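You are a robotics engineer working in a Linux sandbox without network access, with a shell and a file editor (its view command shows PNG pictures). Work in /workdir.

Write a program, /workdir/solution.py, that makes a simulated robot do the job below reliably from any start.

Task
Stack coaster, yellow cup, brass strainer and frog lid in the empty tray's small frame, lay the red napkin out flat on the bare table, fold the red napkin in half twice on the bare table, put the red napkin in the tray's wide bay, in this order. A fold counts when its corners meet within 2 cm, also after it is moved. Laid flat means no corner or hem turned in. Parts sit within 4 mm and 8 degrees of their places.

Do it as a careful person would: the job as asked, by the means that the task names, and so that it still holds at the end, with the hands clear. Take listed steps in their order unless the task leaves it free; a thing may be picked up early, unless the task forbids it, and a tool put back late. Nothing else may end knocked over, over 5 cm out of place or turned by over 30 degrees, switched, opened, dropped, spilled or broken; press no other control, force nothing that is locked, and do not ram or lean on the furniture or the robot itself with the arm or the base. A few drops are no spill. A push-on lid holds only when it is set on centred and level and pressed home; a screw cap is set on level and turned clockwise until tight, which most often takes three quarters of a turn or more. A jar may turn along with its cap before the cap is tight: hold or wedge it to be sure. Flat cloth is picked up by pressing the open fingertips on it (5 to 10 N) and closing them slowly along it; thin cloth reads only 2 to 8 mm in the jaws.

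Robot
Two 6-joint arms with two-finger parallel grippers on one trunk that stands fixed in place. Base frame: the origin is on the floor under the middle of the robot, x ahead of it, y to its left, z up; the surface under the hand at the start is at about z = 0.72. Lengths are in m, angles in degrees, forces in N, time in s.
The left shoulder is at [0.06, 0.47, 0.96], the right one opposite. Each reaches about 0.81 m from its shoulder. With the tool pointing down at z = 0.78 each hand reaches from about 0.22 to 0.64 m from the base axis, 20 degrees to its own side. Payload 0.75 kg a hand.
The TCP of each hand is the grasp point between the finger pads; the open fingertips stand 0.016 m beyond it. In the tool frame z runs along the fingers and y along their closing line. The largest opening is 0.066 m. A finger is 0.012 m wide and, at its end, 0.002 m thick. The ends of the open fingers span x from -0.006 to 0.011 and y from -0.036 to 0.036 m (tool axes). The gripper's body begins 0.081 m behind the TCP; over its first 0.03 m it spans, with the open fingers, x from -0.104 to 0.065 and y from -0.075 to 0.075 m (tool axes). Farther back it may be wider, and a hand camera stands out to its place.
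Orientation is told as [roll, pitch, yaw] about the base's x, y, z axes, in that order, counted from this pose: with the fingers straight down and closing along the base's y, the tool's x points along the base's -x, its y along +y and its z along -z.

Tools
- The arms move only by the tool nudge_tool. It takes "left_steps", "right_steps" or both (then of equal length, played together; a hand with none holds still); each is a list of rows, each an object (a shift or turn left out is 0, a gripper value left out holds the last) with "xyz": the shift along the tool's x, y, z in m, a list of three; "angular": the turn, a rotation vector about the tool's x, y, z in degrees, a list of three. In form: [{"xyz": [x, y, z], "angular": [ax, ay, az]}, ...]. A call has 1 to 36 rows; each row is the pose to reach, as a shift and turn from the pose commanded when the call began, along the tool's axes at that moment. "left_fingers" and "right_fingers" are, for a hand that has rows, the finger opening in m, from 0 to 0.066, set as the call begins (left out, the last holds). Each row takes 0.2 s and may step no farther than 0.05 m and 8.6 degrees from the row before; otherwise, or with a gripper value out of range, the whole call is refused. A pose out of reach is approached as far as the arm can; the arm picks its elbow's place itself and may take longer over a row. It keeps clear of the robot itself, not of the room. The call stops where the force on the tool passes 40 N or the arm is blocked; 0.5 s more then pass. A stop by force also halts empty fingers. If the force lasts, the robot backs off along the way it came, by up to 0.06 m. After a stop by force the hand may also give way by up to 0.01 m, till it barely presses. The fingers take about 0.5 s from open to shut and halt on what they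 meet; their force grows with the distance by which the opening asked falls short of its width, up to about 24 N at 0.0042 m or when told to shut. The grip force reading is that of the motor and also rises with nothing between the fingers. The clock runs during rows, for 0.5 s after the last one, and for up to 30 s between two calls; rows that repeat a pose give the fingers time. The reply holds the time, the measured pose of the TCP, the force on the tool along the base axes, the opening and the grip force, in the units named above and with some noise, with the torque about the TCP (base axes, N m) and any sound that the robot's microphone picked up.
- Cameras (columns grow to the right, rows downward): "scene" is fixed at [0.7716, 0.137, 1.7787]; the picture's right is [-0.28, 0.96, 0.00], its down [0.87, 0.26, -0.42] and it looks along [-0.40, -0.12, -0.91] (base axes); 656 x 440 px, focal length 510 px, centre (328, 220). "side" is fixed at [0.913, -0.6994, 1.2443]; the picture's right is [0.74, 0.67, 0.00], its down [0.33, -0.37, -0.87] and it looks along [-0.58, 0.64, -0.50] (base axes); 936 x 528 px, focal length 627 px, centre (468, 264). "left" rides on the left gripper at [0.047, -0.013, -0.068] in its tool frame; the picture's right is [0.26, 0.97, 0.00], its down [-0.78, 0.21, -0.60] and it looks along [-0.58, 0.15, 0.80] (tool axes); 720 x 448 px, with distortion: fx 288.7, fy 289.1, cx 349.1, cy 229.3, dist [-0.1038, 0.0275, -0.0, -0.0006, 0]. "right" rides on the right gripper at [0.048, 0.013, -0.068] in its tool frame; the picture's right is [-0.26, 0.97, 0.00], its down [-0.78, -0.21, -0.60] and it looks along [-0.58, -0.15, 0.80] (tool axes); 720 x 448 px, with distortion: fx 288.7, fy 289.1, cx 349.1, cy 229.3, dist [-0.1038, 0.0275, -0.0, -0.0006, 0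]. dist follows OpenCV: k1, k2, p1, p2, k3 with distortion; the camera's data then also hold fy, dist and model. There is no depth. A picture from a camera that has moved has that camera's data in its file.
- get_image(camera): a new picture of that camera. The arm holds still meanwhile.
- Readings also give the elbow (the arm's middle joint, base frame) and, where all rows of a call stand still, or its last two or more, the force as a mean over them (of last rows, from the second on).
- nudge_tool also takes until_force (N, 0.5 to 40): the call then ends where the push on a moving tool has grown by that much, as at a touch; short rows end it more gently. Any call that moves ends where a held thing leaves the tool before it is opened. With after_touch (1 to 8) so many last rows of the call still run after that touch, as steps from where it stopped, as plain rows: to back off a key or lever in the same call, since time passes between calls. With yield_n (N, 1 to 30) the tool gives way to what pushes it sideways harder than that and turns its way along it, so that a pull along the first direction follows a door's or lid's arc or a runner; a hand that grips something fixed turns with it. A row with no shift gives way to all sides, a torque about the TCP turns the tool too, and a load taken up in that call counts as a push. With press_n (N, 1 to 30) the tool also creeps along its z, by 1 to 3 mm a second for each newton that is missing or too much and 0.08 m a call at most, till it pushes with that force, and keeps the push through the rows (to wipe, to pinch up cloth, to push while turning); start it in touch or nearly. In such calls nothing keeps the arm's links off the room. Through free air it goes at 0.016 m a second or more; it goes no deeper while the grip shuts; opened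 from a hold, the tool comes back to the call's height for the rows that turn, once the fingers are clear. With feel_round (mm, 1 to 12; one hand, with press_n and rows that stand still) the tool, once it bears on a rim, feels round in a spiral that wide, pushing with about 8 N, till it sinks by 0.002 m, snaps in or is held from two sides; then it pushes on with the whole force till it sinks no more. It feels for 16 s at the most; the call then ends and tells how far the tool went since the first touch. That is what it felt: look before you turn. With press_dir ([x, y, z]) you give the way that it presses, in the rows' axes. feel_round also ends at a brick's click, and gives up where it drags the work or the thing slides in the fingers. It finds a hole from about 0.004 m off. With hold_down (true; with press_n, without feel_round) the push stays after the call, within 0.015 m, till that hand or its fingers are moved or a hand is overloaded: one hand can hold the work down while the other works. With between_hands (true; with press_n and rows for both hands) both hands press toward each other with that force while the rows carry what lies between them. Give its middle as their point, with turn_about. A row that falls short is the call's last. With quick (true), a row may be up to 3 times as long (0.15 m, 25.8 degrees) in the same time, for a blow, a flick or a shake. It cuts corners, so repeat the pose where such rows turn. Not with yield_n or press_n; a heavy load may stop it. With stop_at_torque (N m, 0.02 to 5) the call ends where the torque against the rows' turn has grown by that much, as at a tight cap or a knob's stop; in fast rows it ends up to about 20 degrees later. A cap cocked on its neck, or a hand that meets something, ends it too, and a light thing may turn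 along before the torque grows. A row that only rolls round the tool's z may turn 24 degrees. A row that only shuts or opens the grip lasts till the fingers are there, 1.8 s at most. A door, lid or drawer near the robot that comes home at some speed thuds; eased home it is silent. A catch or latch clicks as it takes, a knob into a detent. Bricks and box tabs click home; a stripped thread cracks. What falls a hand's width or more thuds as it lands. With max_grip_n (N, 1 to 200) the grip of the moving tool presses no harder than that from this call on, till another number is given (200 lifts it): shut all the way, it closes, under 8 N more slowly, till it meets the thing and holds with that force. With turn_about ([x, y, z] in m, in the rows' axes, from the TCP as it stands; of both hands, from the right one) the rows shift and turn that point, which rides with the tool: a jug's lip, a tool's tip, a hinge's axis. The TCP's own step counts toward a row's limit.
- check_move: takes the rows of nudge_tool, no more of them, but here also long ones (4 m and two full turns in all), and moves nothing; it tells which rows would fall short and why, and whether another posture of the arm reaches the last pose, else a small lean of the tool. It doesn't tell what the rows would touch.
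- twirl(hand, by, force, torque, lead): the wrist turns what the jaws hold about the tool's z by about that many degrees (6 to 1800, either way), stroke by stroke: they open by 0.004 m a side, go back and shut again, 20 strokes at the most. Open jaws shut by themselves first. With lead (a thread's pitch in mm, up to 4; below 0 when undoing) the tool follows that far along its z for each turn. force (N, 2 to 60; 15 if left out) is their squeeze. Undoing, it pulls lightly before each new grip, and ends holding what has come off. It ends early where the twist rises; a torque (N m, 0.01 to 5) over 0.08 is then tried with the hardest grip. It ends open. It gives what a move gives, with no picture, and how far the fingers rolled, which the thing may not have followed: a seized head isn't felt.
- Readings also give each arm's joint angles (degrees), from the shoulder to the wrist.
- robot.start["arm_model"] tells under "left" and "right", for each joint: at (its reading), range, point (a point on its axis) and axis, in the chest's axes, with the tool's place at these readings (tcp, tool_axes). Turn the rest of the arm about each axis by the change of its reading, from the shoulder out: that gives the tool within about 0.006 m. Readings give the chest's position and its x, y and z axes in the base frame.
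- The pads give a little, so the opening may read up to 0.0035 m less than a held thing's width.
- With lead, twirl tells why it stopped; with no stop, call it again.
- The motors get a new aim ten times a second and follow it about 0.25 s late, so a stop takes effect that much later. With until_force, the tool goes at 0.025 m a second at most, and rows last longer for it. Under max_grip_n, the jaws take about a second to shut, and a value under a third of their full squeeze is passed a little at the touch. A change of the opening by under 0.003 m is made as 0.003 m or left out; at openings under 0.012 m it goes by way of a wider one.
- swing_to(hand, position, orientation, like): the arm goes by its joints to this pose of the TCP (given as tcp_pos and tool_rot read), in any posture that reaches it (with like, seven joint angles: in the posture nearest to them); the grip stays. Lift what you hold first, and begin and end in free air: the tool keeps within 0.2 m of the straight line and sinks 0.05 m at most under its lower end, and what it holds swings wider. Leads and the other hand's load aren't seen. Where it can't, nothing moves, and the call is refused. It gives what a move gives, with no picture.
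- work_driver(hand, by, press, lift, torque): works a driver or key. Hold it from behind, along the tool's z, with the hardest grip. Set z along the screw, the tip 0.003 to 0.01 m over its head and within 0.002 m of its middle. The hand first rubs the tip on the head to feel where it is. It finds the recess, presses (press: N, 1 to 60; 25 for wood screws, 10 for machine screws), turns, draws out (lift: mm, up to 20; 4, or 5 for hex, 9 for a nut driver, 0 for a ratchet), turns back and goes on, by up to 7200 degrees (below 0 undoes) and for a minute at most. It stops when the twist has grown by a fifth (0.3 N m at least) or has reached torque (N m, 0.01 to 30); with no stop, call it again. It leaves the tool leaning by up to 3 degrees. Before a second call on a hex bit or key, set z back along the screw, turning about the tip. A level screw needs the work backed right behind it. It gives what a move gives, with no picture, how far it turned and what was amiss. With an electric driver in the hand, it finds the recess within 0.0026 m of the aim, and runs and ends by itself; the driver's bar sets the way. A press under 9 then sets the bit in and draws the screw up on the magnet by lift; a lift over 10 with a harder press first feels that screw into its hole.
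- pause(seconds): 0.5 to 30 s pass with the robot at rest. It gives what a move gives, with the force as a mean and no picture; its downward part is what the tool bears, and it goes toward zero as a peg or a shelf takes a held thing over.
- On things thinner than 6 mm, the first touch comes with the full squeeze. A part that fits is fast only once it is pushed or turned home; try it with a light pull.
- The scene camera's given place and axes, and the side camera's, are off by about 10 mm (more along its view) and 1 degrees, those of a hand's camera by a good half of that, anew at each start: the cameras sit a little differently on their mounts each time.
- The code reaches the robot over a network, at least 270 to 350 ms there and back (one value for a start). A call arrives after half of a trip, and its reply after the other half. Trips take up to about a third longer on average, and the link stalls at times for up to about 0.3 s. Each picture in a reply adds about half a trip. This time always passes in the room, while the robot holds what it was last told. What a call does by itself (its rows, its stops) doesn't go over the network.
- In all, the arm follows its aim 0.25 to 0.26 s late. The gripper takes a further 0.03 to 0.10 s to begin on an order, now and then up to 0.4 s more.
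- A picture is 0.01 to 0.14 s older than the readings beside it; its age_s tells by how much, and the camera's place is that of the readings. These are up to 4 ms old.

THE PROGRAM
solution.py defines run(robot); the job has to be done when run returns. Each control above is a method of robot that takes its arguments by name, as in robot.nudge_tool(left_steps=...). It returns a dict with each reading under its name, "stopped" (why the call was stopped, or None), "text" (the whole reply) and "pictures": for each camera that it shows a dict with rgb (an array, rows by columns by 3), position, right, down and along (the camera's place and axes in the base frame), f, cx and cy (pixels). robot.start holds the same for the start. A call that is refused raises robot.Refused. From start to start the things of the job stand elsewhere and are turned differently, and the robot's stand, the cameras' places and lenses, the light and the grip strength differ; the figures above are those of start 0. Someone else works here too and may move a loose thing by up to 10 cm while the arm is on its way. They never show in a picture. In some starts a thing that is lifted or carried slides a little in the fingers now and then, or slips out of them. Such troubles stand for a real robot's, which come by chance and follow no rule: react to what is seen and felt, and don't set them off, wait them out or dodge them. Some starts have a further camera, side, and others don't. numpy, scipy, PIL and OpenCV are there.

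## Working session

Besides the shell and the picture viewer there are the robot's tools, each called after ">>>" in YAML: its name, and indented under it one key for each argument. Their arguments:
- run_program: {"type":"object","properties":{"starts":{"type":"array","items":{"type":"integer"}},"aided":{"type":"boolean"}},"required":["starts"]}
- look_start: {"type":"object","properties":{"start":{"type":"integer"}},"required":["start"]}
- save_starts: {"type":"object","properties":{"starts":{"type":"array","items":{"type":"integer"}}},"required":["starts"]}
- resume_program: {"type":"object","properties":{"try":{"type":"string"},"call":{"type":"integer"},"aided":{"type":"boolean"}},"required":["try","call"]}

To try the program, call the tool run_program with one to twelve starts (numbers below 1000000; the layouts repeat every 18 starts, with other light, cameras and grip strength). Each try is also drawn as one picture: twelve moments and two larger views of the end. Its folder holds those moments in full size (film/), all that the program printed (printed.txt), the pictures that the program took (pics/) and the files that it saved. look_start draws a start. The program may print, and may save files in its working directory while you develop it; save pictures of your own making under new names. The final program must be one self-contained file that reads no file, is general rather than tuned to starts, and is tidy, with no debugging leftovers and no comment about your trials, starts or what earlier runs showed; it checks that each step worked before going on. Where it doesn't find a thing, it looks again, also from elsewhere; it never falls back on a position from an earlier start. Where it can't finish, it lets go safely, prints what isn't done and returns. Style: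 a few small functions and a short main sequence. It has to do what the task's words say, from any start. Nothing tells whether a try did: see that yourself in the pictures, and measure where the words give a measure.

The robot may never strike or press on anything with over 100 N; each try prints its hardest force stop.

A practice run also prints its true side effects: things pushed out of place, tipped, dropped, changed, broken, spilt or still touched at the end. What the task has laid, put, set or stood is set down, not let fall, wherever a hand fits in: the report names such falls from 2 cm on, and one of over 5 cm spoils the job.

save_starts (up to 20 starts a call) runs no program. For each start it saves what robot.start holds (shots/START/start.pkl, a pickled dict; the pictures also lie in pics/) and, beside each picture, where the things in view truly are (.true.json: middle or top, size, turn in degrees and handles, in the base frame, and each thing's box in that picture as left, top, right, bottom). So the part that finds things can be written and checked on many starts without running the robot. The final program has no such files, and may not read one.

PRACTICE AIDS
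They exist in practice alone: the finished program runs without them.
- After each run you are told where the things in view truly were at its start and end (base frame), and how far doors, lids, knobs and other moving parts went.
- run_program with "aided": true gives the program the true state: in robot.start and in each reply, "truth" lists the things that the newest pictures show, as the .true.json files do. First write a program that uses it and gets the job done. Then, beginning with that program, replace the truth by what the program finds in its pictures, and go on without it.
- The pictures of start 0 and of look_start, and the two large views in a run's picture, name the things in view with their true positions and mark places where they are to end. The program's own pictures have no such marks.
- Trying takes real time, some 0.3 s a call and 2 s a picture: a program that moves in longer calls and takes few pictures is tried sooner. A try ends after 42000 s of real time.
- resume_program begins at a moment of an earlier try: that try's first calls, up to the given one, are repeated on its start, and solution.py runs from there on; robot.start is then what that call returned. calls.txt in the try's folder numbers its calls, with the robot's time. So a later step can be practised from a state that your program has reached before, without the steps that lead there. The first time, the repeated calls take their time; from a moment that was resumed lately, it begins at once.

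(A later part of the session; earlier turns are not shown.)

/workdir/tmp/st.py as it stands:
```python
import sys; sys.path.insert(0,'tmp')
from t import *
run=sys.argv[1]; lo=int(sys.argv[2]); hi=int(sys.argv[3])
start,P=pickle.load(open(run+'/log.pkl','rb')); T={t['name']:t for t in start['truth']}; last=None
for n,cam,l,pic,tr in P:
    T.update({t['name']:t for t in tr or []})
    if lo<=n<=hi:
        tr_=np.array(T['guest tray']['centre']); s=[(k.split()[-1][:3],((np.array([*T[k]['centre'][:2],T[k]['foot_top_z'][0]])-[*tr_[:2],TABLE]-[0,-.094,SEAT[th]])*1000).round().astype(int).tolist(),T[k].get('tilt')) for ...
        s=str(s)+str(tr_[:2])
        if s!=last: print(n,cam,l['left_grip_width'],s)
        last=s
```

```bash
cd /workdir && cat src/h_fold.py; echo ------------; cat dev/x41.py; echo -----------; cat dev/pt.py
```

```text
# ---------------------------------------------------------------- folding the napkin
# For each fold the hands pinch both ends of the middle line and lift the napkin by it. Then they draw it
# toward the robot and down, so that the two hanging halves come to lie on each other.
P = {}

RIDGE = (0.001, 20, 6, 3)    # how readily hands yield that hold such a line
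# Stations of the two draws: distance from the end, height, and tilt of the hands.
FIRST_DRAW = [(.21, .15, 10), (.21, .125, 10), (.16, .095, 10), (.11, .08, 15), (.055, .055, 25), (0, .02, 35)]
SECOND_DRAW = [(.24, .145, 25), (.24, .135, 25), (.16, .112, 25), (.1, .088, 25), (.05, .057, 25), (0, .02, 25)]

# Where a hand pinches: between which corners, how far toward the second one and how far in from the rim;
# the lean that it likes; and by how much the cloth that it draws in from the two sides may differ.
Pinch = namedtuple("Pinch", "corners bias inset lean slack")


def radial(arm, point, line):
    """The heading along a line that points away from the arm's shoulder."""
    outward = heading(point - arm.shoulder)
    return outward + wrap(line - outward, 180)


def side_axes(corners, pinch):
    """The directions along the side that is to be pinched, and out of the cloth there."""
    first, second = corners[list(pinch.corners)]
    along = unit(second - first)
    return along, np.cross(along, UP) * np.sign(np.cross(along, UP) @ (first - corners.mean(0)))


def side_ends(outlines, corners, pinch):
    """Both ends of the side that is to be pinched, each in the outline for its corner; None where hidden."""
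    along, out = side_axes(corners, pinch)
    return [outlines[k].farthest(corners[k], way * along + .3 * out) for k, way in zip(pinch.corners, (-1, 1))]


def corner_outlines(rig, corners, line):
    """The napkin's outline at each corner, as the hand on that side sees it from above."""
    outlines = {}
    for pair in ((0, 1), (3, 2)):
        rig.travel({arm: aimed(at_height(corners[k], 0), radial(arm, corners.mean(0), line), 0, .09)
                    for arm, k in zip(rig.arms, pair)}, over=.07, grip=.06)
        for arm, k in zip(rig.arms, pair):
            outlines[k] = Outline(rig.look(arm), .6 * corners[k] + .4 * corners.mean(0), .14)
    return outlines


def side_middle(outlines, corners, pinch):
    """The point that is to be pinched, or None if the rim is not where it was."""
    (along, out), ends = side_axes(corners, pinch), side_ends(outlines, corners, pinch)
    if any(end is None for end in ends):
        return None
    middle = np.mean(ends, 0) + along * pinch.bias
    rim = np.vstack([outlines[k].rim[outlines[k].real] for k in pinch.corners]) - middle
    rim = rim[(np.abs(rim @ along) < .03) & (np.abs(rim @ out) < .035)]
    DBG('ends', *pinch.corners, ends, middle, along, out, rim)
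    return at_height(middle + out * (np.median(rim @ out) - pinch.inset), .002) if len(rim) > 30 else None


def edge_pose(point, yaw, lean):
    """A hand with the lowest part of its fingertips on a point."""
    return hand_pose(point, yaw, lean) @ frame(position=[-.0025 - .0085 * np.clip(lean / 8, -1, 1), 0, 0])


def line_grips(rig, points, pinches, width):
    """Both hands' poses on two points: in reach, clear of each other and leaning about as they would like."""
    leans, line = np.arange(-50, 51, 5), heading(points[0] - points[1])
    picks = np.indices((len(leans), len(leans))).reshape(2, -1)
    poses = {arm: np.array([edge_pose(point, radial(arm, np.mean(points, 0), line), lean) for lean in leans])[pick]
             for arm, point, pick in zip(rig.arms, points, picks)}
    strain = rig.room.strain(poses, {arm: width for arm in rig.arms}).max(1)
    best = np.argmin(((leans[picks].T - [pinch.lean for pinch in pinches]) ** 2).sum(1) / 1e6 + strain)
    DBG('grips', leans[picks[:, best]], strain[best], points)
    return {arm: poses[arm][best] for arm in poses} if strain[best] < Room.MARGIN else None


def bear_down(rig, shifts, force, grip=None):
    """Presses the hands on the table while their fingertips swing along it, about the point where the arm gives."""
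    swings = {arm: np.r_[shift[:2], 0, np.cross(shift, UP) / .28] for arm, shift in shifts.items()}
    down = -unit(sum(arm.pose[2, :3] for arm in shifts))
    rig.send({arm: [arm.row(nudged(arm.sent, swing * share)) for share in (.5, 1, 1)] for arm, swing in swings.items()},
             grip, {"press_n": force, "press_dir": down.tolist()})


def land(rig, arm, goal, force):
    """Presses the open fingertips on the cloth, again and again until they are centred on the goal."""
    aim, inward = goal, unit((arm.shoulder - goal[:3, 3]) * [1, 1, 0])
    for attempt in range(4):
        for height in (.05, .03)[not attempt:]:
            rig.move(lifted({arm: aim}, height))
        rig.move({arm: aim}, speed=0.04, free=False)
        bear_down(rig, {arm: inward * force * P.get('k', .0007)}, force)
        miss = (arm.tip - goal[:3, 3]) * [1, 1, 0]
        DBG('land', arm, goal)
        if abs(miss @ goal[:3, 1]) < .0015 and norm(miss) < .004:
            break
        aim = shifted(aim, -miss)


def iron(rig, arm, goal):
    """Presses the cloth flat between the places where the fingers are to pinch it."""
    for width in (.026, .004):
        rig.move(lifted({arm: goal}, .025), grip=width)
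        rig.move({arm: goal}, speed=0.04, free=False)
        rig.press(arm, 10, 3)
        rig.move(lifted({arm: goal}, .04))


def pinch_line(rig, goals, width, force, ironed):
    """Shuts both hands on the cloth at once, so that one ridge rises between them."""
    rig.travel(lifted(goals, .04), over=.06, give=RIDGE, grip=width, max_grip_n=200)
    for arm in ironed:
        iron(rig, arm, goals[arm])
        rig.move(lifted({arm: goals[arm]}, .04), grip=width)
    DBG('before', goals, width)
    for arm in sorted(goals, key=lambda arm: goals[arm][0, 3]):
        land(rig, arm, goals[arm], force)
    DBG('stage', goals, width)
    for narrower in np.arange(width - .008, .015, -.0079):
        bear_down(rig, {arm: (goals[arm][:3, 3] - arm.tip) * P.get('gain', .8) for arm in goals}, force, narrower)
        DBG('stage', goals, width)
    rig.stay(rig.arms, grip=0)


def uneven(rig, before, goals, pinches, width):
    """The hands that hold no cloth, or have not drawn it in alike from both sides."""
    corners, view, arms = before.corners(), rig.look(), []
    after = [Outline(view, corner, .07) for corner in corners]
    for arm, pinch in zip(rig.arms, pinches):
        along, drift = side_axes(corners, pinch)[0], arm.tip - goals[arm][:3, 3]
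        ends = zip(side_ends([before] * 4, corners, pinch), side_ends(after, corners, pinch), (1, -1))
        drawn = [way * (now_ - then - drift) @ along for then, now_, way in ends if then is not None and now_ is not None]
        DBG('drawn', arm, drawn)
        even = drawn and np.ptp(drawn) < pinch.slack and abs(np.mean(drawn) + .004 - width / 2) < .0065
        arms += [] if even and has_cloth(arm) else [arm]
    return arms


def pinch_middle(rig, pinches, width, force, ironed=()):
    """Pinches the napkin's middle line; lets go and begins again while the pinch is uneven."""
    for attempt in range(4):
        outline = overview(rig)
        corners = outline.corners()
        outlines = corner_outlines(rig, corners, heading(side_axes(corners, pinches[0])[1]))
        points = [side_middle(outlines, corners, pinch) for pinch in pinches]
        goals = all(point is not None for point in points) and line_grips(rig, points, pinches, width + .008)
        if goals:
            pinch_line(rig, goals, width, force, ironed)
            ironed = uneven(rig, outline, goals, pinches, width)
            if not ironed or (attempt == 3 and has_cloth(*rig.arms)):
                return True
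            bear_down(rig, {arm: 0 * UP for arm in rig.arms}, force, width)
            let_go(rig, rig.arms, width)
    return False


def carried(held, place, yaw, tilt):
    """The hands that hold a line, moved so that it lies at a place across a heading, and tilted toward that."""
    left, right = (pose[:3, 3] for pose in held.values())
    motion = level(place, yaw) @ np.linalg.inv(level(at_height((left + right) / 2, 0), heading(left - right) - 90))
    return {arm: nudged(motion @ pose, np.r_[0, 0, 0, -toward(yaw + 90) * np.radians(tilt)]) for arm, pose in held.items()}


def draw_stations(held, end, way):
    return [carried(held, end + [ahead, 0, height], 0, tilt) for ahead, height, tilt in way]


def easiest_end(rig, held, way, ends):
    """Of these ends of a draw, each with a cost, the one for which the hands have to turn aside least."""
    def cost(option):
        stations = fill(draw_stations(held, option[1], way), 0.04, 12)
        eased, strain = rig.ease(stations, RIDGE)
        twist = max(norm(gap(planned[arm], poses[arm])[1][::2]) for planned, poses in zip(stations, eased) for arm in held)
        return option[0] + 15 * strain + .2 * twist

    return min(ends, key=cost)[1]


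def draw_down(rig, way, ends, pull=0.0):
    """Lifts the pinched line, pulls it taut, draws the napkin down toward the robot and lets go."""
    line = rig.left.tip - rig.right.tip
    held = {arm: shifted(arm.pose, unit(line) * pull * side) for arm, side in zip(rig.arms, (1, -1))}
    (ahead, height, tilt), yaw, end = way[0], wrap(heading(line) - 90), easiest_end(rig, held, way, ends)
    first, last = at_height(rig.right.tip + line / 2, height), end + [ahead, 0, height]
    rig.steer(lifted(held, .03), give=RIDGE, speed=0.08)
    rig.steer(lifted(held, height - .005), give=RIDGE, speed=0.08)
    rig.steer(*[carried(held, first + (last - first) * share ** 2, yaw * (1 - share), tilt * share)
                for share in (.25, .5, .75, 1)], give=RIDGE, speed=0.1)
    DBG('over', end)
    rig.steer(*draw_stations(held, end, way[1:]), give=RIDGE, speed=0.06)
    DBG('down', end)
    rig.stay(rig.arms, grip=.025)
    rig.steer({arm: shifted(arm.pose, [-.012, 0, .03]) for arm in rig.arms}, speed=0.05)
    rig.steer(lifted(now(rig.arms), .05), give=FREE)


def ends_near(room, x, y, half):
    """Points where a draw of this half width can end, each with its distance from the best place."""
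    x = max(room.edge + .016, x)
    low, high = lane(room, x, half)
    return [(abs(aside - y) + ahead, at_height([x + ahead, aside], 0))
            for aside in np.linspace(max(low, -.1), max(min(high, .07), low), 13) for ahead in (0, .02)]


def fold_once(rig):
    """Folds the flat napkin in half, to one side of the robot's middle."""
    if not pinch_middle(rig, [Pinch(corners, P.get('b1', -.002), .012, 15, .009) for corners in ((0, 3), (1, 2))], .04, 8):
        return False
    ends = ends_near(rig.room, .33, P.get('y1', .045), SIDE / 2 + .012)
    draw_down(rig, FIRST_DRAW, [(cost + 5 * max(0, .03 - abs(end[1])), end) for cost, end in ends], .007)
    return overview(rig).fills(.283, .143, .018)


def fold_again(rig, side):
    """Folds the strip in half. The hand on this side takes the far hems, well inside so that both come along."""
    pinches = [Pinch((2, 3), 0, .035, -15, .016), Pinch((1, 0), 0, .008, 20, .007)][::side]
    if not pinch_middle(rig, pinches, .056, 10, [rig.arms[side > 0]] * P.get('iron', 1)):
        return False
    draw_down(rig, SECOND_DRAW, ends_near(rig.room, .32, .05 * side, SIDE / 4 + .02))
    return overview(rig).fills(.15, .145, .025)


# ---------------------------------------------------------------- squaring and stowing the napkin

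def open_corner(rig, arm, guess, outward):
    """The folded napkin's open corner, as far out as its outermost tip and midway between its layers. Or None."""
    rig.travel({arm: aimed(at_height(guess, 0), outward, -5, .09)}, over=.1, grip=OPEN)
    outline = Outline(rig.look(arm), guess, .08, .004)
    if not outline.tip_near(guess, .04, span=40):
        return None
    rim = outline.rim[outline.real]
    far = max(rim @ toward(outward))
    rim = rim[rim @ toward(outward) > far - .04]
    meet = sum(way * max(rim @ way) for way in (toward(outward + 45), toward(outward - 45)))
    return at_height(meet + toward(outward) * (far - meet @ toward(outward)), 0)


def lift_packet(rig, arm, side):
    """Gathers the four corners at the far end of this side, which brings them into line, and lifts the napkin."""
    for attempt in range(3):
        corners = overview(rig).corners()
        guess = corners[3 if side > 0 else 2]
        outward = heading(guess - corners.mean(0))
        corner = open_corner(rig, arm, guess, outward)
        cost, pose = (NO_WAY, None) if corner is None else stance(rig, arm, corner, outward + 180, OPEN, P.get('bite', .028), 0, True)
        if cost < NO_WAY and sweep(rig, {arm: pose(corner)}, OPEN):
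            rig.steer(*[{arm: shifted(arm.pose, UP * rise - toward(outward) * back)}
                        for rise, back in ((.04, 0), (.13, .03), (.22, .07))], free=False)
            return has_cloth(arm)
        let_go(rig, [arm], OPEN)
    return False


def lay_packet(rig, arm, corner, yaw):
    """Draws the hanging napkin down along a heading, so that its open corner comes to lie at this point."""
    def hand(back, height, lean):
        return {arm: hand_pose(corner - toward(yaw) * back + UP * height, yaw, lean)}

    rig.steer(hand(.21, .22, 0), free=False)
    rig.steer(hand(.2, .17, 0), hand(.16, .145, 15), hand(.095, .115, 15), hand(.033, .055, 25), speed=0.1, free=False)
    rig.steer(hand(0, .012, 25), speed=0.05)
    let_go(rig, [arm], .04)
    return overview(rig).fills(.143, .137, .02)


def square_up(rig, side):
    """Brings the folded napkin's corners together, and lays it down with them at its far left."""
    arm, x = rig.arms[side < 0], lay_site(rig.room)[0]
    corner = at_height([x + .16, min(lane(rig.room, x, .05)[1], .09 + .07 * side)], 0)
    return lift_packet(rig, arm, side) and lay_packet(rig, arm, corner, 45)


def fold_napkin(rig):
    """Lays the napkin out and folds it twice; begins anew if a fold does not come out."""
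    for attempt in range(P.get('tries', 3)):
        lay_out(rig)
        if fold_once(rig):
            side = 1 if overview(rig).middle[1] > 0 else -1
            if fold_again(rig, side) and square_up(rig, side):
                return
        let_go(rig, rig.arms)
    raise Trouble("the corners do not meet")


def stow(rig):
    """Lays the folded napkin in the tray's wide bay."""
    if not lift_packet(rig, rig.left, 1):
        raise Trouble("cannot pick up the folded napkin")
    corner, yaw = apply(TRAY.pose, [.066, -.022, .007]), TRAY.yaw - 45
    rig.steer(lifted(now([rig.left]), .09), {rig.left: hand_pose(corner - toward(yaw) * .12 + UP * .31, yaw, 15)}, free=False)
    if not lay_packet(rig, rig.left, corner, yaw):
        raise Trouble("the napkin has come unfolded")


def DBG(*a):
    pass
------------
def strip2(side):
    c=tc(False); o=HAS['o1']; far,near=HAS.get('pairs',[[o[1],o[0]],[o[3],o[2]]])[::side]; D=c[near].mean(0); u=unit((c[far].mean(0)-D)*[1,1,0])
    return at_height(D,0),u,np.cross(UP,u)*side,near,far
def km(R,rig,Q):
    side=Q.get('side',1); A,B=rig.arms[::side]; c0=tc(); D,u,v,near,far=HAS['fr']=strip2(side); UV=lambda p:mm(np.asarray(p)@np.array([u,v,UP]).T)
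    log('RES pair',mm(D),round(heading(u)),UV(c0[near]-D),UV(c0[far]-D))
    rig.travel({B:pointing(D-u*.04+v*.02+UP*.07,heading(u),45,90*side)},grip=.04)
    guess=D+v*.14; rig.travel({A:aimed(guess,heading(-u),20,.09)},grip=.04); ol=Outline(rig.look(A),guess,.07,.006)
    rim=ol.rim[ol.real&(norm((ol.rim-guess)[:,:2])<.06)]; end=min(rim[rim@v>max(rim@v)-.025]@u); out=max(rim[rim@u<end+.035]@v); M=at_height(u*end+v*out,0); log('RES M',UV(M-D)); HAS['M']=M
    w,tilt=Q.get('wM',.032),Q.get('tilt',25)
    def P(d,z,lean):
        g=tilted([0,0,0],heading(-u),heading(-v),tilt,lean); low=min([apply(g,[x,y*(w/2+.002),0]) for x in (-.006,.011) for y in (1,-1)],key=lambda q:q[2])
        return shifted(g,M+u*Q.get('along',.026)+v*d+UP*z-low)
    lean=next((l for l in range(5,46,5) if rig.room.arm_strain(A,P(.012,0,l)[None],w)[1].max()<-.002),45)
    rig.steer({A:P(.012,.03,lean)},give=GV,grip=w); rig.lower({A:P(.008,.002,lean)},hover=.012,within=.003); rig.move({A:P(-Q.get('deep',.002),.002,lean)},speed=.04,free=False); tc()
    rig.stay([A],grip=0,max_grip_n=200); c=tc(); log('RES M pinch',A.width,lean,UV(A.tip-M),UV(A.tip-D),'moved',UV((c-c0)[near])); HAS['earM']=(A.tip-M)@u
    if not has_cloth(A): raise Trouble('no cloth')
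def kd(R,rig,Q):
    side=Q.get('side',1); A,B=rig.arms[::side]; D,u,v,near,far=HAS['fr']; c0=tc(False); UV=lambda p:mm(np.asarray(p)@np.array([u,v,UP]).T); t0=at_height(A.tip,0)
    MH=lambda a,b,z,yaw=10,t=30:{A:tilted(t0+u*a+v*b+UP*z,heading(-u)+side*yaw,heading(-v)-side*20,t)}
    slope,w,h=Q.get('slope',45),Q.get('wg',.044),heading(u)+side*Q.get('skew',0)
    F=lambda p,back=0,w=w:{B:shovel(p,h,slope,90*side,w)@frame(position=[0,0,-back])}
    rig.steer(*[MH(*p) for p in Q.get('lifts',[(.004,-.002,.04),(.012,-.005,.072)])],give=GV,speed=.06); c=tc(); R.get_image(camera=B.side); log('RES lift',UV(A.tip-D),UV(c[near]-D),UV((c-c0)[far]))
    R.get_image(camera='scene'); T=at_height(c[near].mean(0),0); e=unit((A.tip-u*HAS['earM']-T)*[1,1,0]); n=np.cross(e,UP)*side; G=lambda s,d,z=Q.get('zc',.003):T+e*(s-.0025)+n*d+UP*z
    s0,d0=Q.get('enter',(.034,.015)); rig.steer(F(G(s0,-.012,.008),.015),give=(.001,3,3,3),speed=.06,grip=w); rig.move(F(G(s0,-.008,.005)),speed=.04); R.get_image(camera=B.side); rig.move(F(G(s0,d0)),speed=.04,free=False)
    c=tc(); R.get_image(camera=B.side); log('RES enter',UV(lowtip(B)-T),UV(c[near]-T),UV(G(s0,d0)-T))
    s1,d1=Q.get('trace',(.02,.017)); rig.move(F(G(s1,d1)),speed=.03,free=False); c=tc(); R.get_image(camera=B.side); log('RES trace',UV(lowtip(B)-T),UV(c[near]-T))
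    rig.stay([B],grip=0,max_grip_n=200); c=tc(); R.get_image(camera=B.side); log('RES shut',B.width,UV(B.tip-T),UV(c[near]-T),'in',[inhand(B,p) for p in c[near]],jj(B))
    save(rig,'kd',o1=HAS['o1'],fr=HAS['fr'],earM=HAS['earM'])
def kt(R,rig,Q):
    side=Q.get('side',1); A,B=rig.arms[::side]; D,u,v,near,far=HAS['fr']; c=tc(); ih=(c[near].mean(0)-B.tip)@B.pose[:3,:3]; mar,ear,earM=-ih[0],-ih[2],HAS['earM']; log('RES ears',mm([mar,ear,earM]))
    def st(O,u,a,z,f,out=0):
        """O: far open corner; a: how far the held hem is short of it, at height z; f: share of the flip"""
        v=np.cross(UP,u)*side; tilt=np.interp(f,[0,.5,1],[45,0,-Q.get('t1',30)]); way=u*np.cos(f*np.pi)-UP*np.sin(f*np.pi); p=at_height(O,z)-u*a
        return {B:pointing(p+v*mar+way*ear,heading(u),90-tilt,90*side),A:tilted(p+v*Q.get('span',.122)+way*earM,heading(-u)+side*Q.get('yawM',170)*f,heading(-v)-side*20,30)}
    u1=toward(90*side); O=at_height([c[far].mean(0)[0],Q.get('ye',-.0)*side],0); UV=lambda p:mm(np.asarray(p)@np.array([u1,np.cross(UP,u1)*side,UP]).T); E=lambda c:UV(c[far+near]-at_height(c[far].mean(0),0))
    here=(O-B.tip)@u1; O0=O+np.array([B.tip[0]+mar-O[0],0,0])
    rig.steer(st(O0,u1,here+.01,.07,.15),st(O,u1,here+.06,.1,.25),st(O,u1,.21,.115,.3),give=GV,speed=.07); c0=c=tc(); log('RES dragged',UV(c[far]-O),[inhand(B,p) for p in c[near]],[a.width for a in rig.arms],[show(a.pose) for a in rig.arms])
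    view=rig.look(); R.get_image(camera=B.side); R.get_image(camera=A.side); Fo=at_height(c[far].mean(0),0); v1=np.cross(UP,u1)*side; ol=Outline(view,Fo+v1*.07,.12,.005); o2,m2=ol.farthest(Fo,u1-v1),ol.farthest(Fo+v1*.135,u1+v1); log('RES far end',UV(o2-Fo),UV(m2-Fo))
    u2=np.cross(unit((m2-o2)*[1,1,0]),UP)*side; u2=unit(u2+u1)
    for k,way in enumerate(Q.get('arc',[[(.17,.125,.4),(.135,.13,.5)],[(.1,.11,.62),(.065,.082,.72)],[(.035,.052,.82),(.012,.03,.92)],[(0,.016,1)]])):
        rig.steer(*[st(c[far].mean(0),u2,*p) for p in way],give=GV,speed=.06); c=tc(); log('RES turn',k,UV((c-c0)[far]),E(c)[2:],UV(B.tip-c[far].mean(0)),[show(a.pose) for a in rig.arms])
        if k>=2: R.get_image(camera='scene'); R.get_image(camera=A.side); R.get_image(camera=B.side)
    rig.stay([A],grip=.024); rig.steer({A:shifted(A.pose,v1*.025+UP*.04)},speed=.06,give=FREE); c=tc(); log('RES M open',E(c))
    rig.stay([B],grip=Q.get('op',.016)); c=tc(); log('RES open',E(c))
    rig.steer({B:shifted(B.pose,u1*.03+UP*.004)},speed=.04,give=GV); c=tc(); log('RES out',E(c)); rig.steer(lifted(now([B]),.07),give=FREE)
    ol=overview(rig); c=tc(); log('RES F2',E(c),wide(c),tn()); top(rig.look(),ol.middle,.006,.12); save(rig,'c2',o1=HAS['o1'])
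-----------
def pointing(tip,h,slope,roll): return hand_pose(tip,h,90-slope)@frame(turn(UP*np.radians(roll)))
def shovel(low,h,slope,roll,w=OPEN):
    return pointing(np.array(low)+(toward(h)*np.sin(np.radians(slope))+UP*np.cos(np.radians(slope)))*(w/2+.002),h,slope,roll)
def lowtip(a): return min([apply(a.pose,[0,s*(a.width/2+.002),0]) for s in (1,-1)],key=lambda q:q[2])
def inhand(a,p): return mm((p-a.tip)@a.pose[:3,:3])
def jj(a): return np.degrees(a.joints[3:]).round().astype(int).tolist()
def scoop(R,rig,a,edge,h,slope,roll,Q,idx):
    """edge: point on the hem where the finger goes in"""
    F=lambda d,z,w=OPEN:{a:shovel(edge+toward(h)*d+UP*z,h,slope,roll,w)}; back=Q.get('back',.012); c0=tc(False); z=Q.get('zc',-.002)
    rel=lambda:((lowtip(a)-edge)@level([0,0,0],h)[:3,:3]*1000).round(1).tolist(); L=[]
    rig.move(F(-back,.03),speed=.06); rig.move(F(-back,.012),speed=.04); rig.move(F(-back,z),speed=.02,free=False); L.append(rel())
    for d in Q.get('ds',(.008,.024)):
        rig.move(F(d,z),speed=Q.get('speed',.03),free=False); R.get_image(camera=a.side); L.append((rel(),mm((tc(False)-c0)[idx])))
    rig.stay([a],grip=0,max_grip_n=200); c=tc(); log('RES scoop',a.side[0],*L); log('RES   w',a.width,'tip',loc(a.tip-edge,h),'moved',mm((c-c0)[idx]),'in',[inhand(a,p) for p in c[idx]],jj(a))
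```

```bash
cd /workdir && cat dev/hooks.py dev/st.py; echo -----; cat dev/x36.py | head -60; echo -----; cat dev/log2.py dev/var.py dev/x21.py
```

```text
# ---- dev hooks
import sys, re, pickle, os, time, builtins, traceback
np.set_printoptions(precision=4,suppress=True,linewidth=200)
T0=time.time(); LOGF=open('dev.txt','w')
def log(*a):
    print(*a,file=LOGF); LOGF.flush()
class Spy:
    def __init__(s,robot):
        s.r=robot; s.start=robot.start; s.Refused=robot.Refused; s.n=0; s.T={}; s.last=robot.start; s.see(robot.start); s.pics=[]
    def see(s,r):
        for t in r.get('truth',[]) or []: s.T[t['name']]=t
    def nudge_tool(s,**k):
        s.n+=1; r=s.r.nudge_tool(**k); s.see(r); s.last=r
        hs=[h for h in ('left','right') if h+'_steps' in k]
        log(f"#{s.n} t={r['t']} rt={time.time()-T0:.0f}",len(k[hs[0]+'_steps']),{a:b for a,b in k.items() if 'steps' not in a},*[f"{h[0]}:{r[h+'_tcp_pos']}{r[h+'_tool_rot']} F{r[h+'_force']} w{r[h+'_grip_width']}" for h in hs],r['stopped'] or '',[l for l in r['text'].split('\n') if not re.match(r't:|(left|right)_(tcp_pos|tool_rot|force|torque|grip_width|grip_force|joint angles|elbow):|chest |stops so|\w+ joints allow',l)] or '')
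        return r
    def get_image(s,**k):
        s.n+=1; r=s.r.get_image(**k); s.see(r); log(f'#{s.n} pic',k)
        s.pics.append((s.n,k['camera'],{a:b for a,b in s.last.items() if a not in('pictures','arm_model')},{a:b for a,b in r['pictures'][k['camera']].items() if a!='rgb'},r.get('truth')))
        return r
    def __getattr__(s,a):
        def f(**k):
            s.n+=1; r=getattr(s.r,a)(**k); log(f'#{s.n}',a,r['text'][:300] if a=='check_move' else ''); return r
        return f
def load_cal(rig,run):
    for arm in rig.arms:
        p=pickle.load(open(f'/workdir/{run}/p2_{arm.side}.pkl','rb'))[0]
        arm.error=np.r_[p[:6],p[18:21],p[6:12]]
        arm.error[4]+=p[16]*0.0
def nap(R,*cams):
    for c in cams or ['scene']: R.get_image(camera=c)
    t=R.T['red napkin']; log('NAP',t['own_corners'],t['lies_open'],t['top_z']); return np.array(t['own_corners'])
JL=[]
_move=Rig.move
def _spy_move(self,*st,**k):
    pre={a:(a.joints.copy(),a.play.copy()) for a in st[0]}; ok=_move(self,*st,**k)
    for a,g in st[-1].items():
        log('   miss',a.side[0],((a.tip-g[:3,3])*1000).round(1))
    return ok
Rig.move=_spy_move
def devrig(robot,run='runs/003_start0',start=0):
    R=Spy(robot)
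    if 'arm_model' not in R.start:
        log('no arm model'); R.start=dict(R.start); R.start['arm_model']=pickle.load(open(f'/workdir/shots/{start}/start.pkl','rb'))['arm_model']
    rig=Rig(R)
    if run: load_cal(rig,run)
    import glob,json
    T={t['name']:t for f in glob.glob(f'/workdir/shots/{start}/pics/*.true.json') for t in json.load(open(f))['things']}
    t=np.array(T['guest tray']['centre']); d=T['bamboo dish']; room=rig.room
    room.put('tray',t,[.095,.14,.008]); room.put('stack',[t[0],t[1]-.0915,.775],[.026,.026,.055])
    room.put('dish',d['centre'],[.086,.086,.011],d['yaw']); room.put('crate',[t[0]+.115+.2,t[1]+.04+.2,.875],[.2,.2,.155])
    return R,rig
def diag(c,i):
    d=unit(unit((c[i-1]-c[i])*[1,1,0])+unit((c[(i+1)%4]-c[i])*[1,1,0])); return d
def sides(c): return (norm((c-np.roll(c,-1,0))[:,:2])*1000).round(), (norm((c-np.roll(c,2,0))[:2,:2])*1000).round()
def hview(R,arm): return View(R.get_image(camera=arm.side)['pictures'][arm.side],arm)
def redpts(v,h=.002):
    t=v.tints-v.mount.wood; m=((t[...,0]-t[...,1]>.3)&(v.rgb[...,0]>50)&(t[...,1]<.05)).astype(np.uint8); m=cv2.morphologyEx(m,cv2.MORPH_OPEN,np.ones((3,3)))
    cs=cv2.findContours(m,cv2.RETR_EXTERNAL,cv2.CHAIN_APPROX_NONE)[0]
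    return v.ground(max(cs,key=cv2.contourArea)[:,0],h)
def popq():
    L=open('/workdir/dev/q.txt').read().strip().split('\n'); open('/workdir/dev/q.txt','w').write('\n'.join(L[1:])+'\n'); log('RES Q',L[0]); return eval(L[0])
EDGE=.011; FLOOR={'left':.0005,'right':.005}
def cpose(p,yaw,lean):
    g=hand_pose(np.zeros(3),yaw,lean); return shifted(g,np.array(p)-apply(g,[EDGE,0,0]))
def spose(a,corner,yaw,lean,bite,z=0):
    for le in np.arange(lean,61,2.):
        inn=min(.017,.003/np.tan(np.radians(max(le,1))))
        g=cpose(at_height(np.array([corner[0],corner[1],0])+toward(yaw)*(bite-inn),FLOOR[a.side]+z),yaw,le)
        if norm(apply(g,[0,0,-.216])-a.shoulder)<.572: return g
    log('RES FAR',a.side,corner,yaw,z); return g
def up(G,z): return {a:shifted(g,UP*z) for a,g in G.items()}
def dsweep(R,rig,G,w=.05,press=6,pic=False,**k):
    rig.move(up(G,.06),up(G,.02),grip=w); rig.move(up(G,-.001),speed=.05,free=False)
    for a,g in G.items():
        d0=(a.tip-g[:3,3])*1000
        rig.press(a,press,3); d1=(a.tip-g[:3,3])*1000
        if pic: R.get_image(camera=a.side)
        rig.press(a,press,2,0)
        log('RES sweep',a.side,d0.round(),d1.round(),((a.tip-g[:3,3])*1000).round(),'w',a.width)
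        if pic: R.get_image(camera=a.side)
    return all(a.width>.0006 for a in G)
def pair(rig,mid,psi,half,z,lean,bite=.023,spread=45):
    """poses that put the held corners at mid +- half across heading psi"""
    mid=np.array([mid[0],mid[1],0]); le=lean if np.ndim(lean) else (lean,lean)
    return {a:spose(a,mid+s*half*toward(psi+90),psi-s*spread,l,bite,z) for a,s,l in zip(rig.arms,(1,-1),le)}
def seecorner(R,a,guess,yaw,h=.004,r=.05):
    P=redpts(hview(R,a),h); P=P[norm((P-guess)[:,:2])<r]; p=P[np.argmin(P@toward(yaw))]; log('RES see',a.side,((p-guess)*1000).round()[:2]); return p
def scenepts(R):
    return redpts(View(R.get_image(camera='scene')['pictures']['scene'],Stand()))
def span(rig): return norm(rig.left.tip-rig.right.tip)
def rpose(a,p,yaw,lean):
    """nearest pose in reach"""
    best=None
    for dy in (0,10,-10,20,-20,30,-30,40,-40):
        for le in np.arange(lean,50,3.):
            g=hand_pose(p,yaw+dy,le)
            if norm(apply(g,[0,0,-.216])-a.shoulder)<.57:
                cost=abs(dy)+1.2*(le-lean)
                if best is None or cost<best[0]: best=(cost,g)
                break
    if best is None: log('RES FAR',a.side,p); return g
    return best[1]
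def tips(rig,mid,psi,half,z,lean,spread=45):
    return {a:rpose(a,at_height(np.array([*mid[:2],0])+s*half*toward(psi+90),z+FLOOR[a.side]),psi-s*spread,lean) for a,s in zip(rig.arms,(1,-1))}
def spread4(c): return (max(norm(a-b) for a in c for b in c)*1000).round(), ((c-c.mean(0))*1000).round().tolist()
def tilted(tip,yaw,to,tilt):
    """heading yaw, fingers tilted toward heading `to`"""
    return frame(turn(-toward(to+90)*np.radians(tilt))@hand_pose(tip,yaw)[:3,:3],tip)
def mm(v): return (np.asarray(v)*1000).round().astype(int).tolist()
def loc(v,psi): return mm(np.asarray(v)@level([0,0,0],psi)[:3,:3])
def show(P):
    z=P[:3,2]; return f"hd{heading(P[:3,1])-90:.0f} t{np.degrees(np.arccos(min(1,-z[2]))):.0f}>{heading(z):.0f}"
_ease=Rig.ease
def _spy_ease(self,st,*a,**k):
    e,w=_ease(self,st,*a,**k); log('RES  STRAIN' if w>.003 and sys._getframe(1).f_code.co_name=='steer' else '   ease',round(w*1000,1),[show(p) for p in e[-1].values()]); return e,w
Rig.ease=_spy_ease
def rolled(a,low,h,tilt,w,cam=1):
    """lower fingertip at low, pointing toward heading h"""
    v=toward(h)*np.cos(np.radians(tilt))+UP*np.sin(np.radians(tilt))
    return tilted(np.array(low)+v*(w/2+.002),h+90*cam,h,tilt)
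NAMES={'guest tray':TRAY,'bamboo dish':DISH,'wooden coaster':COASTER,'yellow guest cup':CUP,'brass strainer':STRAINER,'frog lid':LID}

TN={v:k for k,v in NAMES.items()}; SPY=[]
def tfoot(th):
    t=SPY[0].T.get(TN[th]); return np.array([*t['centre'][:2],t['foot_top_z'][0]]) if t else np.full(3,np.nan)
def trel(th):
    """true foot relative to the true seat"""
    t=SPY[0].T.get(TN[th]); return mm(tfoot(th)-tfoot(TRAY)-[0,-.094,SEAT[th]]),t.get('tilt'),round(wrap(t['yaw']+90,180),1) if th is COASTER else ''
def wrapfn(name,after):
    f=globals()[name]
    def g(*a,**k):
        try: r=f(*a,**k)
        except Trouble as e: log('RES',name,'Trouble',e); raise
        try: after(r,*a,**k)
        except Exception: log('RES hookerr',traceback.format_exc()[-300:])
        return r
    globals()[name]=g
def dump(R): pickle.dump(({k:v for k,v in R.start.items() if k!='pictures'},R.pics),open('log.pkl','wb'))
# ---- states and cloth logging
def skey(r): return f"/workdir/states/{r['t']:.1f}_{r['left_joint angles'][0]:.0f}_{r['right_joint angles'][1]:.0f}.pkl"
def save(rig,tag,**extra):
    R=SPY[0]; rig.stay(rig.arms); M=(*rig.arms,rig.stand)
    pickle.dump(dict(err=[a.error for a in M],poses=[th.pose for th in THINGS],boxes=rig.room.boxes,edge=rig.room.edge,woods=[a.wood for a in M],model=R.start['arm_model'],n=R.n,tag=tag,extra=extra,floor=[a.floor for a in rig.arms],play=[a.play for a in rig.arms],sent=[a.sent for a in rig.arms]),open(skey(R.last),'wb'))
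    log('RES state',tag,R.n)
def begin(robot,force=None):
    R=Spy(robot); SPY.append(R)
    if R.start['t']<1: return R,Rig(R),None,{}
    import glob
    key=lambda f:np.array([float(x) for x in f.split('/')[-1][:-4].split('_')])
    fs=sorted(glob.glob('/workdir/states/*.pkl'),key=lambda f:np.abs(key(f)-key(skey(R.start))).sum())
    if force: fs=glob.glob(f'/workdir/states/{force}*.pkl')
    log('state file',fs[0],skey(R.start))
    S=pickle.load(open(fs[0],'rb')); R.start=dict(R.start); R.start['arm_model']=S['model']; rig=Rig(R); R.n=S['n']
    for a,e,w in zip((*rig.arms,rig.stand),S['err'],S['woods']): a.error,a.wood=e,w
    for th,p in zip(THINGS,S['poses']): th.put(p)
    for a,p,s in zip(rig.arms,S.get('play',[]),S.get('sent',[])):
        if not force: a.play,a.sent=p,s
    for a,f in zip(rig.arms,S.get('floor',[])): a.floor=f
    rig.room.boxes,rig.room.edge=S['boxes'],S['edge']
    return R,rig,S['tag'],S['extra']
HAS={}
def tc(pic=True):
    """true corners in the model's frame"""
    R=SPY[0]
    if pic:
        if HAS.get('side',True):
            try: R.get_image(camera='side')
            except Exception: HAS['side']=False; R.n-=0
        if not HAS.get('side',True): R.get_image(camera='scene')
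    if 'red napkin' not in R.T: return np.zeros((4,3))
    g=(TRAY.place-tfoot(TRAY))*[1,1,0]
    return np.array(R.T['red napkin']['own_corners'])+np.nan_to_num(g)
def tn(): t=SPY[0].T.get('red napkin',{}); return t.get('lies_open'),t.get('top_z')
def sloc(st,v): v=np.asarray(v); return mm([v@st.along,v@st.across,v[2]])
def nearest(c,p): return int(np.argmin(norm((c-p)[:,:2])))
def wide(c): return int(max(norm(a-b) for a in c for b in c)*1000)
TOPS=[]
def top(view,mid,h=.003,r=.16):
    x,y=np.meshgrid(np.arange(r,-r,-r/150),np.arange(r,-r,-r/150),indexing='ij'); pts=np.dstack([x+mid[0],y+mid[1],0*x+TABLE+h])
    im=sample(view.rgb,view.project(pts)).copy(); TOPS.append(im); cv2.imwrite(f'top{len(TOPS):02d}.png',im[...,::-1])
-----
GV=(.002,15,20,15)
def hem_at(rig,site,s,z,turn_=60,half=.121,lean=10):
    return {a:site@hand_pose([s,half*k,z],-turn_*k,lean) for a,k in zip(rig.arms,(1,-1))}
def cf(R,rig,Q):
    c=tc(); o=HAS['o1']; L,Rr=rig.arms; near={L:o[0],Rr:o[2]}; far={L:o[1],Rr:o[3]}; S={L:1,Rr:-1}; N=[o[0],o[2]]; F=[o[1],o[3]]; side=Q.get('side',1)
    if not pinch_corners(rig,{a:(at_height(c[near[a]],.003),heading(c.mean(0)-c[near[a]])) for a in S}): raise Trouble('no cloth')
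    c1=tc(); log('RES held',[a.width for a in S],[inhand(a,c1[near[a]]) for a in S],mm([norm(L.tip-Rr.tip),norm(c[N[0]]-c[N[1]])]))
    site=level(at_height([Q.get('xs',.425),Q.get('ys',.04)],0),-15*side); inv=np.linalg.inv(site); half=Q.get('half',.121); hd=Q.get('hd',55)
    H=lambda s,z,t=hd:hem_at(rig,site,s,z,t,half); LC=lambda p:mm(apply(inv,p))
    rig.steer(lifted(now(S),.03),give=GV,speed=.08); P0=now(S)
    rig.steer({a:shifted(P0[a],[.02,0,.1]) for a in S},{a:shifted(between(P0[a],H(-.1,.03)[a],.4),UP*.19) for a in S},H(-.11,.29),give=GV,speed=.12); c=tc(); log('RES hang',LC(c[F]))
    rig.steer(*[H(*p) for p in Q.get('p2',[(-.105,.25),(-.065,.228),(.005,.19),(.09,.135),(.165,.075)])],give=GV,speed=.09); c=tc(); log('RES far',LC(c[F]),[show(a.pose) for a in S])
    xB={a:apply(inv,c[far[a]])[0] for a in S}; m={a:np.clip(xB[a]+.04,-.005,.04)*Q.get('mk',.7) for a in S}; more={a:np.clip(max(0,*xB.values())-xB[a],0,.05) for a in S}; r0=Q.get('r',.136)
    HH=lambda s,z:{a:H(s+more[a],z)[a] for a in S}; rig.steer(HH(.165,.075),HH(.18,.05),give=GV,speed=.07); c=tc(); log('RES far2',LC(c[F])); xB={a:apply(inv,c[far[a]])[0] for a in S}
    def arc(ang,dr=0): return {a:H(xB[a]+.138+(r0+dr-m[a])*np.cos(np.radians(ang)),(r0+dr-m[a])*np.sin(np.radians(ang)))[a] for a in S}
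    rig.steer(arc(80,-.03),arc(94),give=GV,speed=.07); c=tc(); log('RES peel',LC(c[F]),mm(list(m.values())))
    rig.steer(arc(115,-.012),arc(140,-.02),give=GV,speed=.07); cB=c=tc(); R.get_image(camera='scene'); log('RES back',LC(c[F]),[inhand(a,c[near[a]]) for a in S])
    E=lambda c:[mm((c[near[a]]-c[far[a]])@site[:3,:3]) for a in S]
    def over(c): return level(at_height(c[F].mean(0),0),heading(c[F[0]]-c[F[1]])-90)
    G=lambda c,s,z:hem_at(rig,over(c),s,z,45,half); s1=Q.get('s1',.014)
    rig.steer(G(c,s1+.025,.05),G(c,s1+.014,.025),give=GV,speed=.06); c=tc(); R.get_image(camera='left'); R.get_image(camera='right'); log('RES near',E(c),'B moved',mm((c-cB)[F]))
    z1=Q.get('z1',.008); g=rig.ease([G(c,s1,z1)],GV)[0][0]; rig.lower(g,hover=.008,within=.002)
    c=tc(); log('RES down',E(c),'B moved',mm((c-cB)[F]),[mm(a.tip-p[:3,3]) for a,p in g.items()])
    rig.stay(rig.arms,grip=Q.get('open',.04)); c=tc(); log('RES open',E(c))
    rig.steer(lifted(now(S),.07),give=FREE,speed=.06); R.get_image(camera='left'); R.get_image(camera='right')
    ol=overview(rig); c=tc(); log('RES F1',E(c),'B',LC(c[F]),tn()); top(rig.look(),ol.middle)
    HAS['pairs']=[[o[0],o[1]],[o[2],o[3]]]; save(rig,'c1',o1=o,pairs=HAS['pairs'])
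def strip(side):
    """true frame of the strip: origin at the grasped open corner, u along, v toward the crease"""
    c=tc(False); far,near=HAS['pairs'][::side]; D=c[near].mean(0); u=unit((c[far].mean(0)-D)*[1,1,0]); v=np.cross(u,UP)*side
    return at_height(D,0),u,v,near,far
def ridge(R,rig,Q):
    side=Q.get('side',1); B,A=rig.arms[::side]; c0=tc(); D,u,v,near,far=strip(side); UV=lambda p:mm(np.asarray(p)@np.array([u,v,UP]).T)
    w=Q.get('w',.064); e=max((c0[near]-D)@u)+w/2+Q.get('e',.014); inset=max((c0[near]-D)@v)+Q.get('inset',.019); p=at_height(D+u*e+v*inset,.004)
    goal=cheapest(rig,A,[(abs(l-Q.get('lean',5))+3*abs(t),edge_pose(p,heading(v)+t,l)) for l in range(-20,41,5) for t in range(-15,16,5)],w)
    log('RES ridge',show(goal),UV(c0[near]-D),mm([e,inset])); f=Q.get('force',10)
    rig.travel({A:shifted(goal,UP*.04)},over=.1,grip=w,max_grip_n=200); land(rig,A,goal,f)
    for n in Q.get('ws',(.052,.04,.028,.016)): bear_down(rig,{A:(goal[:3,3]-A.tip)*.8},f,n)
    if Q.get('shut',1): rig.stay([A],grip=0)
    c=tc(); log('RES  shut',A.width,UV((c-c0)[near]),UV(A.tip-goal[:3,3]))
    if Q.get('unload',1): rig.move({A:shifted(A.pose,UP*.012)},speed=.04); log('RES  unloaded',UV(A.tip-goal[:3,3]))
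    rig.stay([A],grip=Q.get('wo',.03))
    mid=A.tip; rig.steer(lifted(now([A]),.06),give=FREE,speed=.06); c=tc(); R.get_image(camera=A.side); log('RES  left',UV((c-c0)[near]),UV((c-c0)[far]),tn())
    HAS['ridge']=(at_height(D+u*((mid-D)@u)+v*min((c[near]-D)@v),0),u,v); rig.steer({A:shifted(A.pose,v*.06-u*.1+UP*.04)},give=FREE)
def sc(R,rig,Q):
    side=Q.get('side',1); A,B=rig.arms[::side]; edge,u,v=HAS['ridge']; c0=tc(False); near,far=strip(side)[3:]; UV=lambda p:mm(np.asarray(p)@np.array([u,v,UP]).T)
    w,slope,h=Q.get('wg',.05),Q.get('slope',33),heading(v)+Q.get('skew',0); z=Q.get('zc',.003)
    F=lambda d,zz,a=0:{A:shovel(edge+u*(a-.0025)+v*d+UP*zz,h,slope,90*side,w)}
    h=next((h-side*t for t in range(0,31,5) if rig.room.arm_strain(A,np.array([shovel(edge+v*d+UP*z,h-side*t,slope,90*side,w) for d in (-.015,.03)]),w)[1][:,:5].max()<0),h); log('RES heading',round(heading(v)),round(h),mm(edge))
    rig.travel(F(-.02,.05),over=.12,grip=w); rig.move(F(-.015,.02),speed=.06); rig.move(F(-.012,.01),speed=.04); tc(); R.get_image(camera=A.side); L=[UV(lowtip(A)-edge)]
    rig.move(F(-.008,z),speed=.02,free=False); L.append(UV(lowtip(A)-edge))
    for d,a in Q.get('ds',((.012,0),(.026,0))):
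        rig.move(F(d,z,a),speed=Q.get('speed',.03),free=False); R.get_image(camera=A.side); L.append((UV(lowtip(A)-edge),UV((tc()-c0)[near])))
    log('RES scoop',*L); rig.stay([A],grip=0,max_grip_n=200); c=tc(); R.get_image(camera=A.side)
    log('RES   w',A.width,'tip',UV(A.tip-edge),'moved',UV((c-c0)[near]),'in',[inhand(A,p) for p in c[near]],jj(A))
def tilted(tip,yaw,to,tilt,lean=0): return frame(turn(-toward(to+90)*np.radians(tilt))@hand_pose(tip,yaw,lean)[:3,:3],tip)
def mg(R,rig,Q):
    side=Q.get('side',1); A,B=rig.arms[::side]; edge,u,v=HAS['ridge']; c0=tc(False); near,far=strip(side)[3:]; UV=lambda p:mm(np.asarray(p)@np.array([u,v,UP]).T)
    guess=at_height(edge-u*.04+v*.14,0); rig.travel({B:aimed(guess,heading(u),20,.09)},grip=.04); ol=Outline(rig.look(B),guess,.07,.006)
    rim=ol.rim[ol.real&(norm((ol.rim-guess)[:,:2])<.06)]; end=min(rim[rim@v>max(rim@v)-.025]@u); out=max(rim[rim@u<end+.035]@v); M=at_height(u*end+v*out,0); log('RES M',UV(M-edge))
-----
def h_draw(r,rig,o,site): c=tc(); log('RES heap',mm(c-site),tn())
wrapfn('draw_out',h_draw)
def h_shake(r,rig,o,site): c=tc(); log('RES shake',mm(c-site),tn()); top(look_over(rig),c.mean(0),r=.22)
wrapfn('shake_out',h_shake)
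def h_far(r,rig,o,site): log('RES  far',[(a.side[0],mm(g[:2,3]),show(g)) for a,g in r.items()])
wrapfn('far_grips',h_far)
def h_near(r,rig,o): c=tc(False); log('RES  near',r and [(nearest(c,t[0]),mm([min(norm((c-t[0])[:,:2]))])) for t in r])
wrapfn('near_hem',h_near)
def rectof(o):
    (_,wh,a)=cv2.minAreaRect(o.rim[:,:2].astype(np.float32)); c=o.corners(); return mm(sorted(wh)),round(wrap(a,90)),round(o.area/wh[0]/wh[1],2),mm(norm(c-np.roll(c,1,0)))
_lo=look_over
def look_over(rig): HAS['view']=_lo(rig); return HAS['view']
def h_over(r,rig,h=None):
    HAS['ol']=r; log('RES  overview',round(r.area,4),*rectof(r),tn())
wrapfn('overview',h_over)
def h_close(r,rig,corners,w):
    c=tc(False); log('RES  close',r and [(a.side[0],nearest(c,t[0]),mm(t[0]-c[nearest(c,t[0])]),round(t[1])) for a,t in r.items()])
wrapfn('close_ups',h_close)
def h_sweep(r,rig,goals,w):
    c=tc(); c=c[HAS['o1']] if w>.06 else c
    log('RES  sweep',r,[(a.side[0],a.width,show(g),mm(a.tip-g[:3,3]),[mm((p-a.tip)@a.pose[:3,:3]) for p in c if norm(p-a.tip)<.05]) for a,g in goals.items()])
wrapfn('sweep',h_sweep)
def h_spread(r,rig,site): c=tc(); log('RES  spread',sides(c),tn())
wrapfn('spread',h_spread)
def h_trail(r,rig,site): log('RES  trails',r)
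wrapfn('trails_flat',h_trail)
def sv(t,**X):
    save(HAS['rig'],t,o1=HAS.get('o1'),**X)
    if P.get('stop')==t: raise Trouble('stop')
def h_lay(r,rig):
    r=HAS['ol'].corners(); c=tc(False); o=[nearest(c,p) for p in r]; HAS['o1']=[o[k] for k in (0,3,1,2)]; c=c[o]
    log('RES laid',o,mm(norm(c-np.roll(c,1,0))),mm(norm(c-np.roll(c,2,0))[:2]),mm(c[:,2]-TABLE),tn()); shot()
TOPS=[]
def top(view,mid,h=.003,r=.16):
    x,y=np.meshgrid(np.arange(r,-r,-r/150),np.arange(r,-r,-r/150),indexing='ij'); pts=np.dstack([x+mid[0],y+mid[1],0*x+TABLE+h])
    im=sample(view.rgb,view.project(pts)).copy(); TOPS.append(im); cv2.imwrite(f'top{len(TOPS):02d}.png',im[...,::-1])
def shot(): top(HAS['view'],HAS['ol'].middle)
def mtilt(a): return round(float(np.degrees(np.arcsin(a.pose[2,1]))),1)
def DBG(n,*a):
    rig=HAS['rig']
    if n=='before':
        goals,w=a; ax=unit(goals[rig.left][:3,1]*[1,1,0]); HAS['ax']=ax=ax*np.sign(ax[0]+ax[1]); c=HAS['c0']=tc(); L,R_=rig.arms; HAS['tl']={x:[mtilt(x)] for x in rig.arms}
        HAS['own']=own=(L,L,R_,R_) if abs(ax[0])>.7 else [max(rig.arms,key=lambda x:goals[x][0,3])]*4; log('RES  before',mm([(c[i]-goals[x][:3,3])@ax for i,x in zip(HAS['o1'],own)]))
    if n=='stage':
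        for x in rig.arms: HAS['tl'][x].append(mtilt(x))
        log('RES   st',[mm((x.tip-g[:3,3])@g[:3,:2]) for x,g in a[0].items()])
    if n=='land': log('RES   land',a[0].side[0],mm((a[0].tip-a[1][:3,3])@a[1][:3,:3]),mtilt(a[0]))
    if n=='drawn': log('RES  drawn',a[0].side[0],mm(a[1]))
    if n=='grips': log('RES  grips',a[0],mm([a[1],norm(a[2][0]-a[2][1])]))
    if n=='down': HAS['end']=a[0]; log('RES  down',a[0][:2].round(3),mm([norm(rig.left.tip-rig.right.tip)]),[show(x.pose) for x in rig.arms],[x.width for x in rig.arms])
def h_f1(r,rig):
    c=tc(); o=HAS['o1']; log('RES F1',r,'T-B left',mm(c[o[1]]-c[o[0]]),'right',mm(c[o[3]]-c[o[2]])); shot()
def h_pl(r,rig,goals,*_):
    c=tc(); ax=HAS['ax']; o=HAS['o1']; log('RES  tilts',*HAS['tl'].values())
    log('RES pinch',[round(a.width*1000,1) for a in rig.arms],'hand',mm([(a.tip-g[:3,3])@ax for a,g in goals.items()]),'moved',mm((c-HAS['c0'])[o]@ax),'now',mm([(c[i]-x.tip)@ax for i,x in zip(o,HAS['own'])]))
wrapfn('pinch_line',h_pl)
def dfz(c,out,side):
    q=((c[HAS['o1']]-at_height(c.mean(0),0))@level([0,0,0],out)[:3,:3]).T
    return f"3D {wide(c)} xy {wide(c*[1,1,0])} diag {mm(q[0])} fan {mm(q[1]*side)} z {mm(q[2])}"
def h_f2(r,rig,side): log('RES F2',r,side,dfz(tc(),45*side,side)); shot()
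def h_sq(r,rig,side): log('RES SQ',r,dfz(tc(),45,side)); shot()
def dg(c,o,yaw): return mm((c[HAS['o1']]-o)@level([0,0,0],yaw)[:3,:3])
def h_oc(r,rig,arm,g,out): c=tc(False); log('RES  corner',r is not None and (mm(r-g)[:2],dg(c,r,out)))
wrapfn('open_corner',h_oc)
def h_lift(r,rig,arm,side): c=tc(); log('RES  lifted',r,wide(c),arm.width,[mm((p-arm.tip)@arm.pose[:3,:3]) for p in c[HAS['o1']]])
wrapfn('lift_packet',h_lift)
def h_stow(r,rig):
    top(HAS['view'],apply(TRAY.pose,[0,.02,0]),.01); c=tc(); t=SPY[0].T['red napkin']; g=(TRAY.place-tfoot(TRAY))*[1,1,0]; bay=apply(TRAY.pose,[0,.044,0])
    b=(np.array(t['corners'])+g-bay)[:,:2]; log('RES STOW',dfz(c,-45,1),'box',mm(b.min(0)),mm(b.max(0)),tn())
wrapfn('stow',h_stow)
def staged(name,hook,tag):
    wrapfn(name,hook); f=globals()[name]
    def g(rig,*a):
        r=f(rig,*a)
        if r is None or r: sv(tag,args=a)
        return r
    globals()[name]=g
staged('lay_out',h_lay,'laid'); staged('fold_once',h_f1,'t1'); staged('fold_again',h_f2,'t2'); staged('square_up',h_sq,'sq')
VAR=dict(y1=[.045,.045,-.045],iron=[0,1],tries=[2])
def variant(robot):
    r=np.random.default_rng(int(robot.start['pictures']['scene']['rgb'].sum())); return {k:v[int(r.integers(len(v)))] for k,v in VAR.items()}
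def run(robot):
    P.update(popq() if robot.start['t']>1 else variant(robot)); log('RES P',P)
    R,rig,tag,X=begin(robot,P.get('force')); HAS.update(rig=rig,o1=X.get('o1'))
    try:
        if tag is None:
            survey(rig)
            for p in PARTS: stack(rig,p)
            park(rig); rig.look(); log('RES final',[trel(p)[:2] for p in PARTS]); sv('stacked'); tag='stacked'
        if P.get('shake'): shake_out(rig,overview(rig),lay_site(rig.room)); tag='stacked'
        if tag=='t1':
            side=1 if overview(rig).middle[1]>0 else -1; X['args']=(side,); tag='t2' if fold_again(rig,side) else 'stacked'
        if tag=='t2': tag='sq' if square_up(rig,*X.get('args',(X.get('side'),))) else 'stacked'
        if tag!='sq': fold_napkin(rig)
        stow(rig)
    except Trouble as e: log('RES Trouble',e); tc()
    except Exception: log('RES Error',traceback.format_exc()[-600:])
    dump(R)
```

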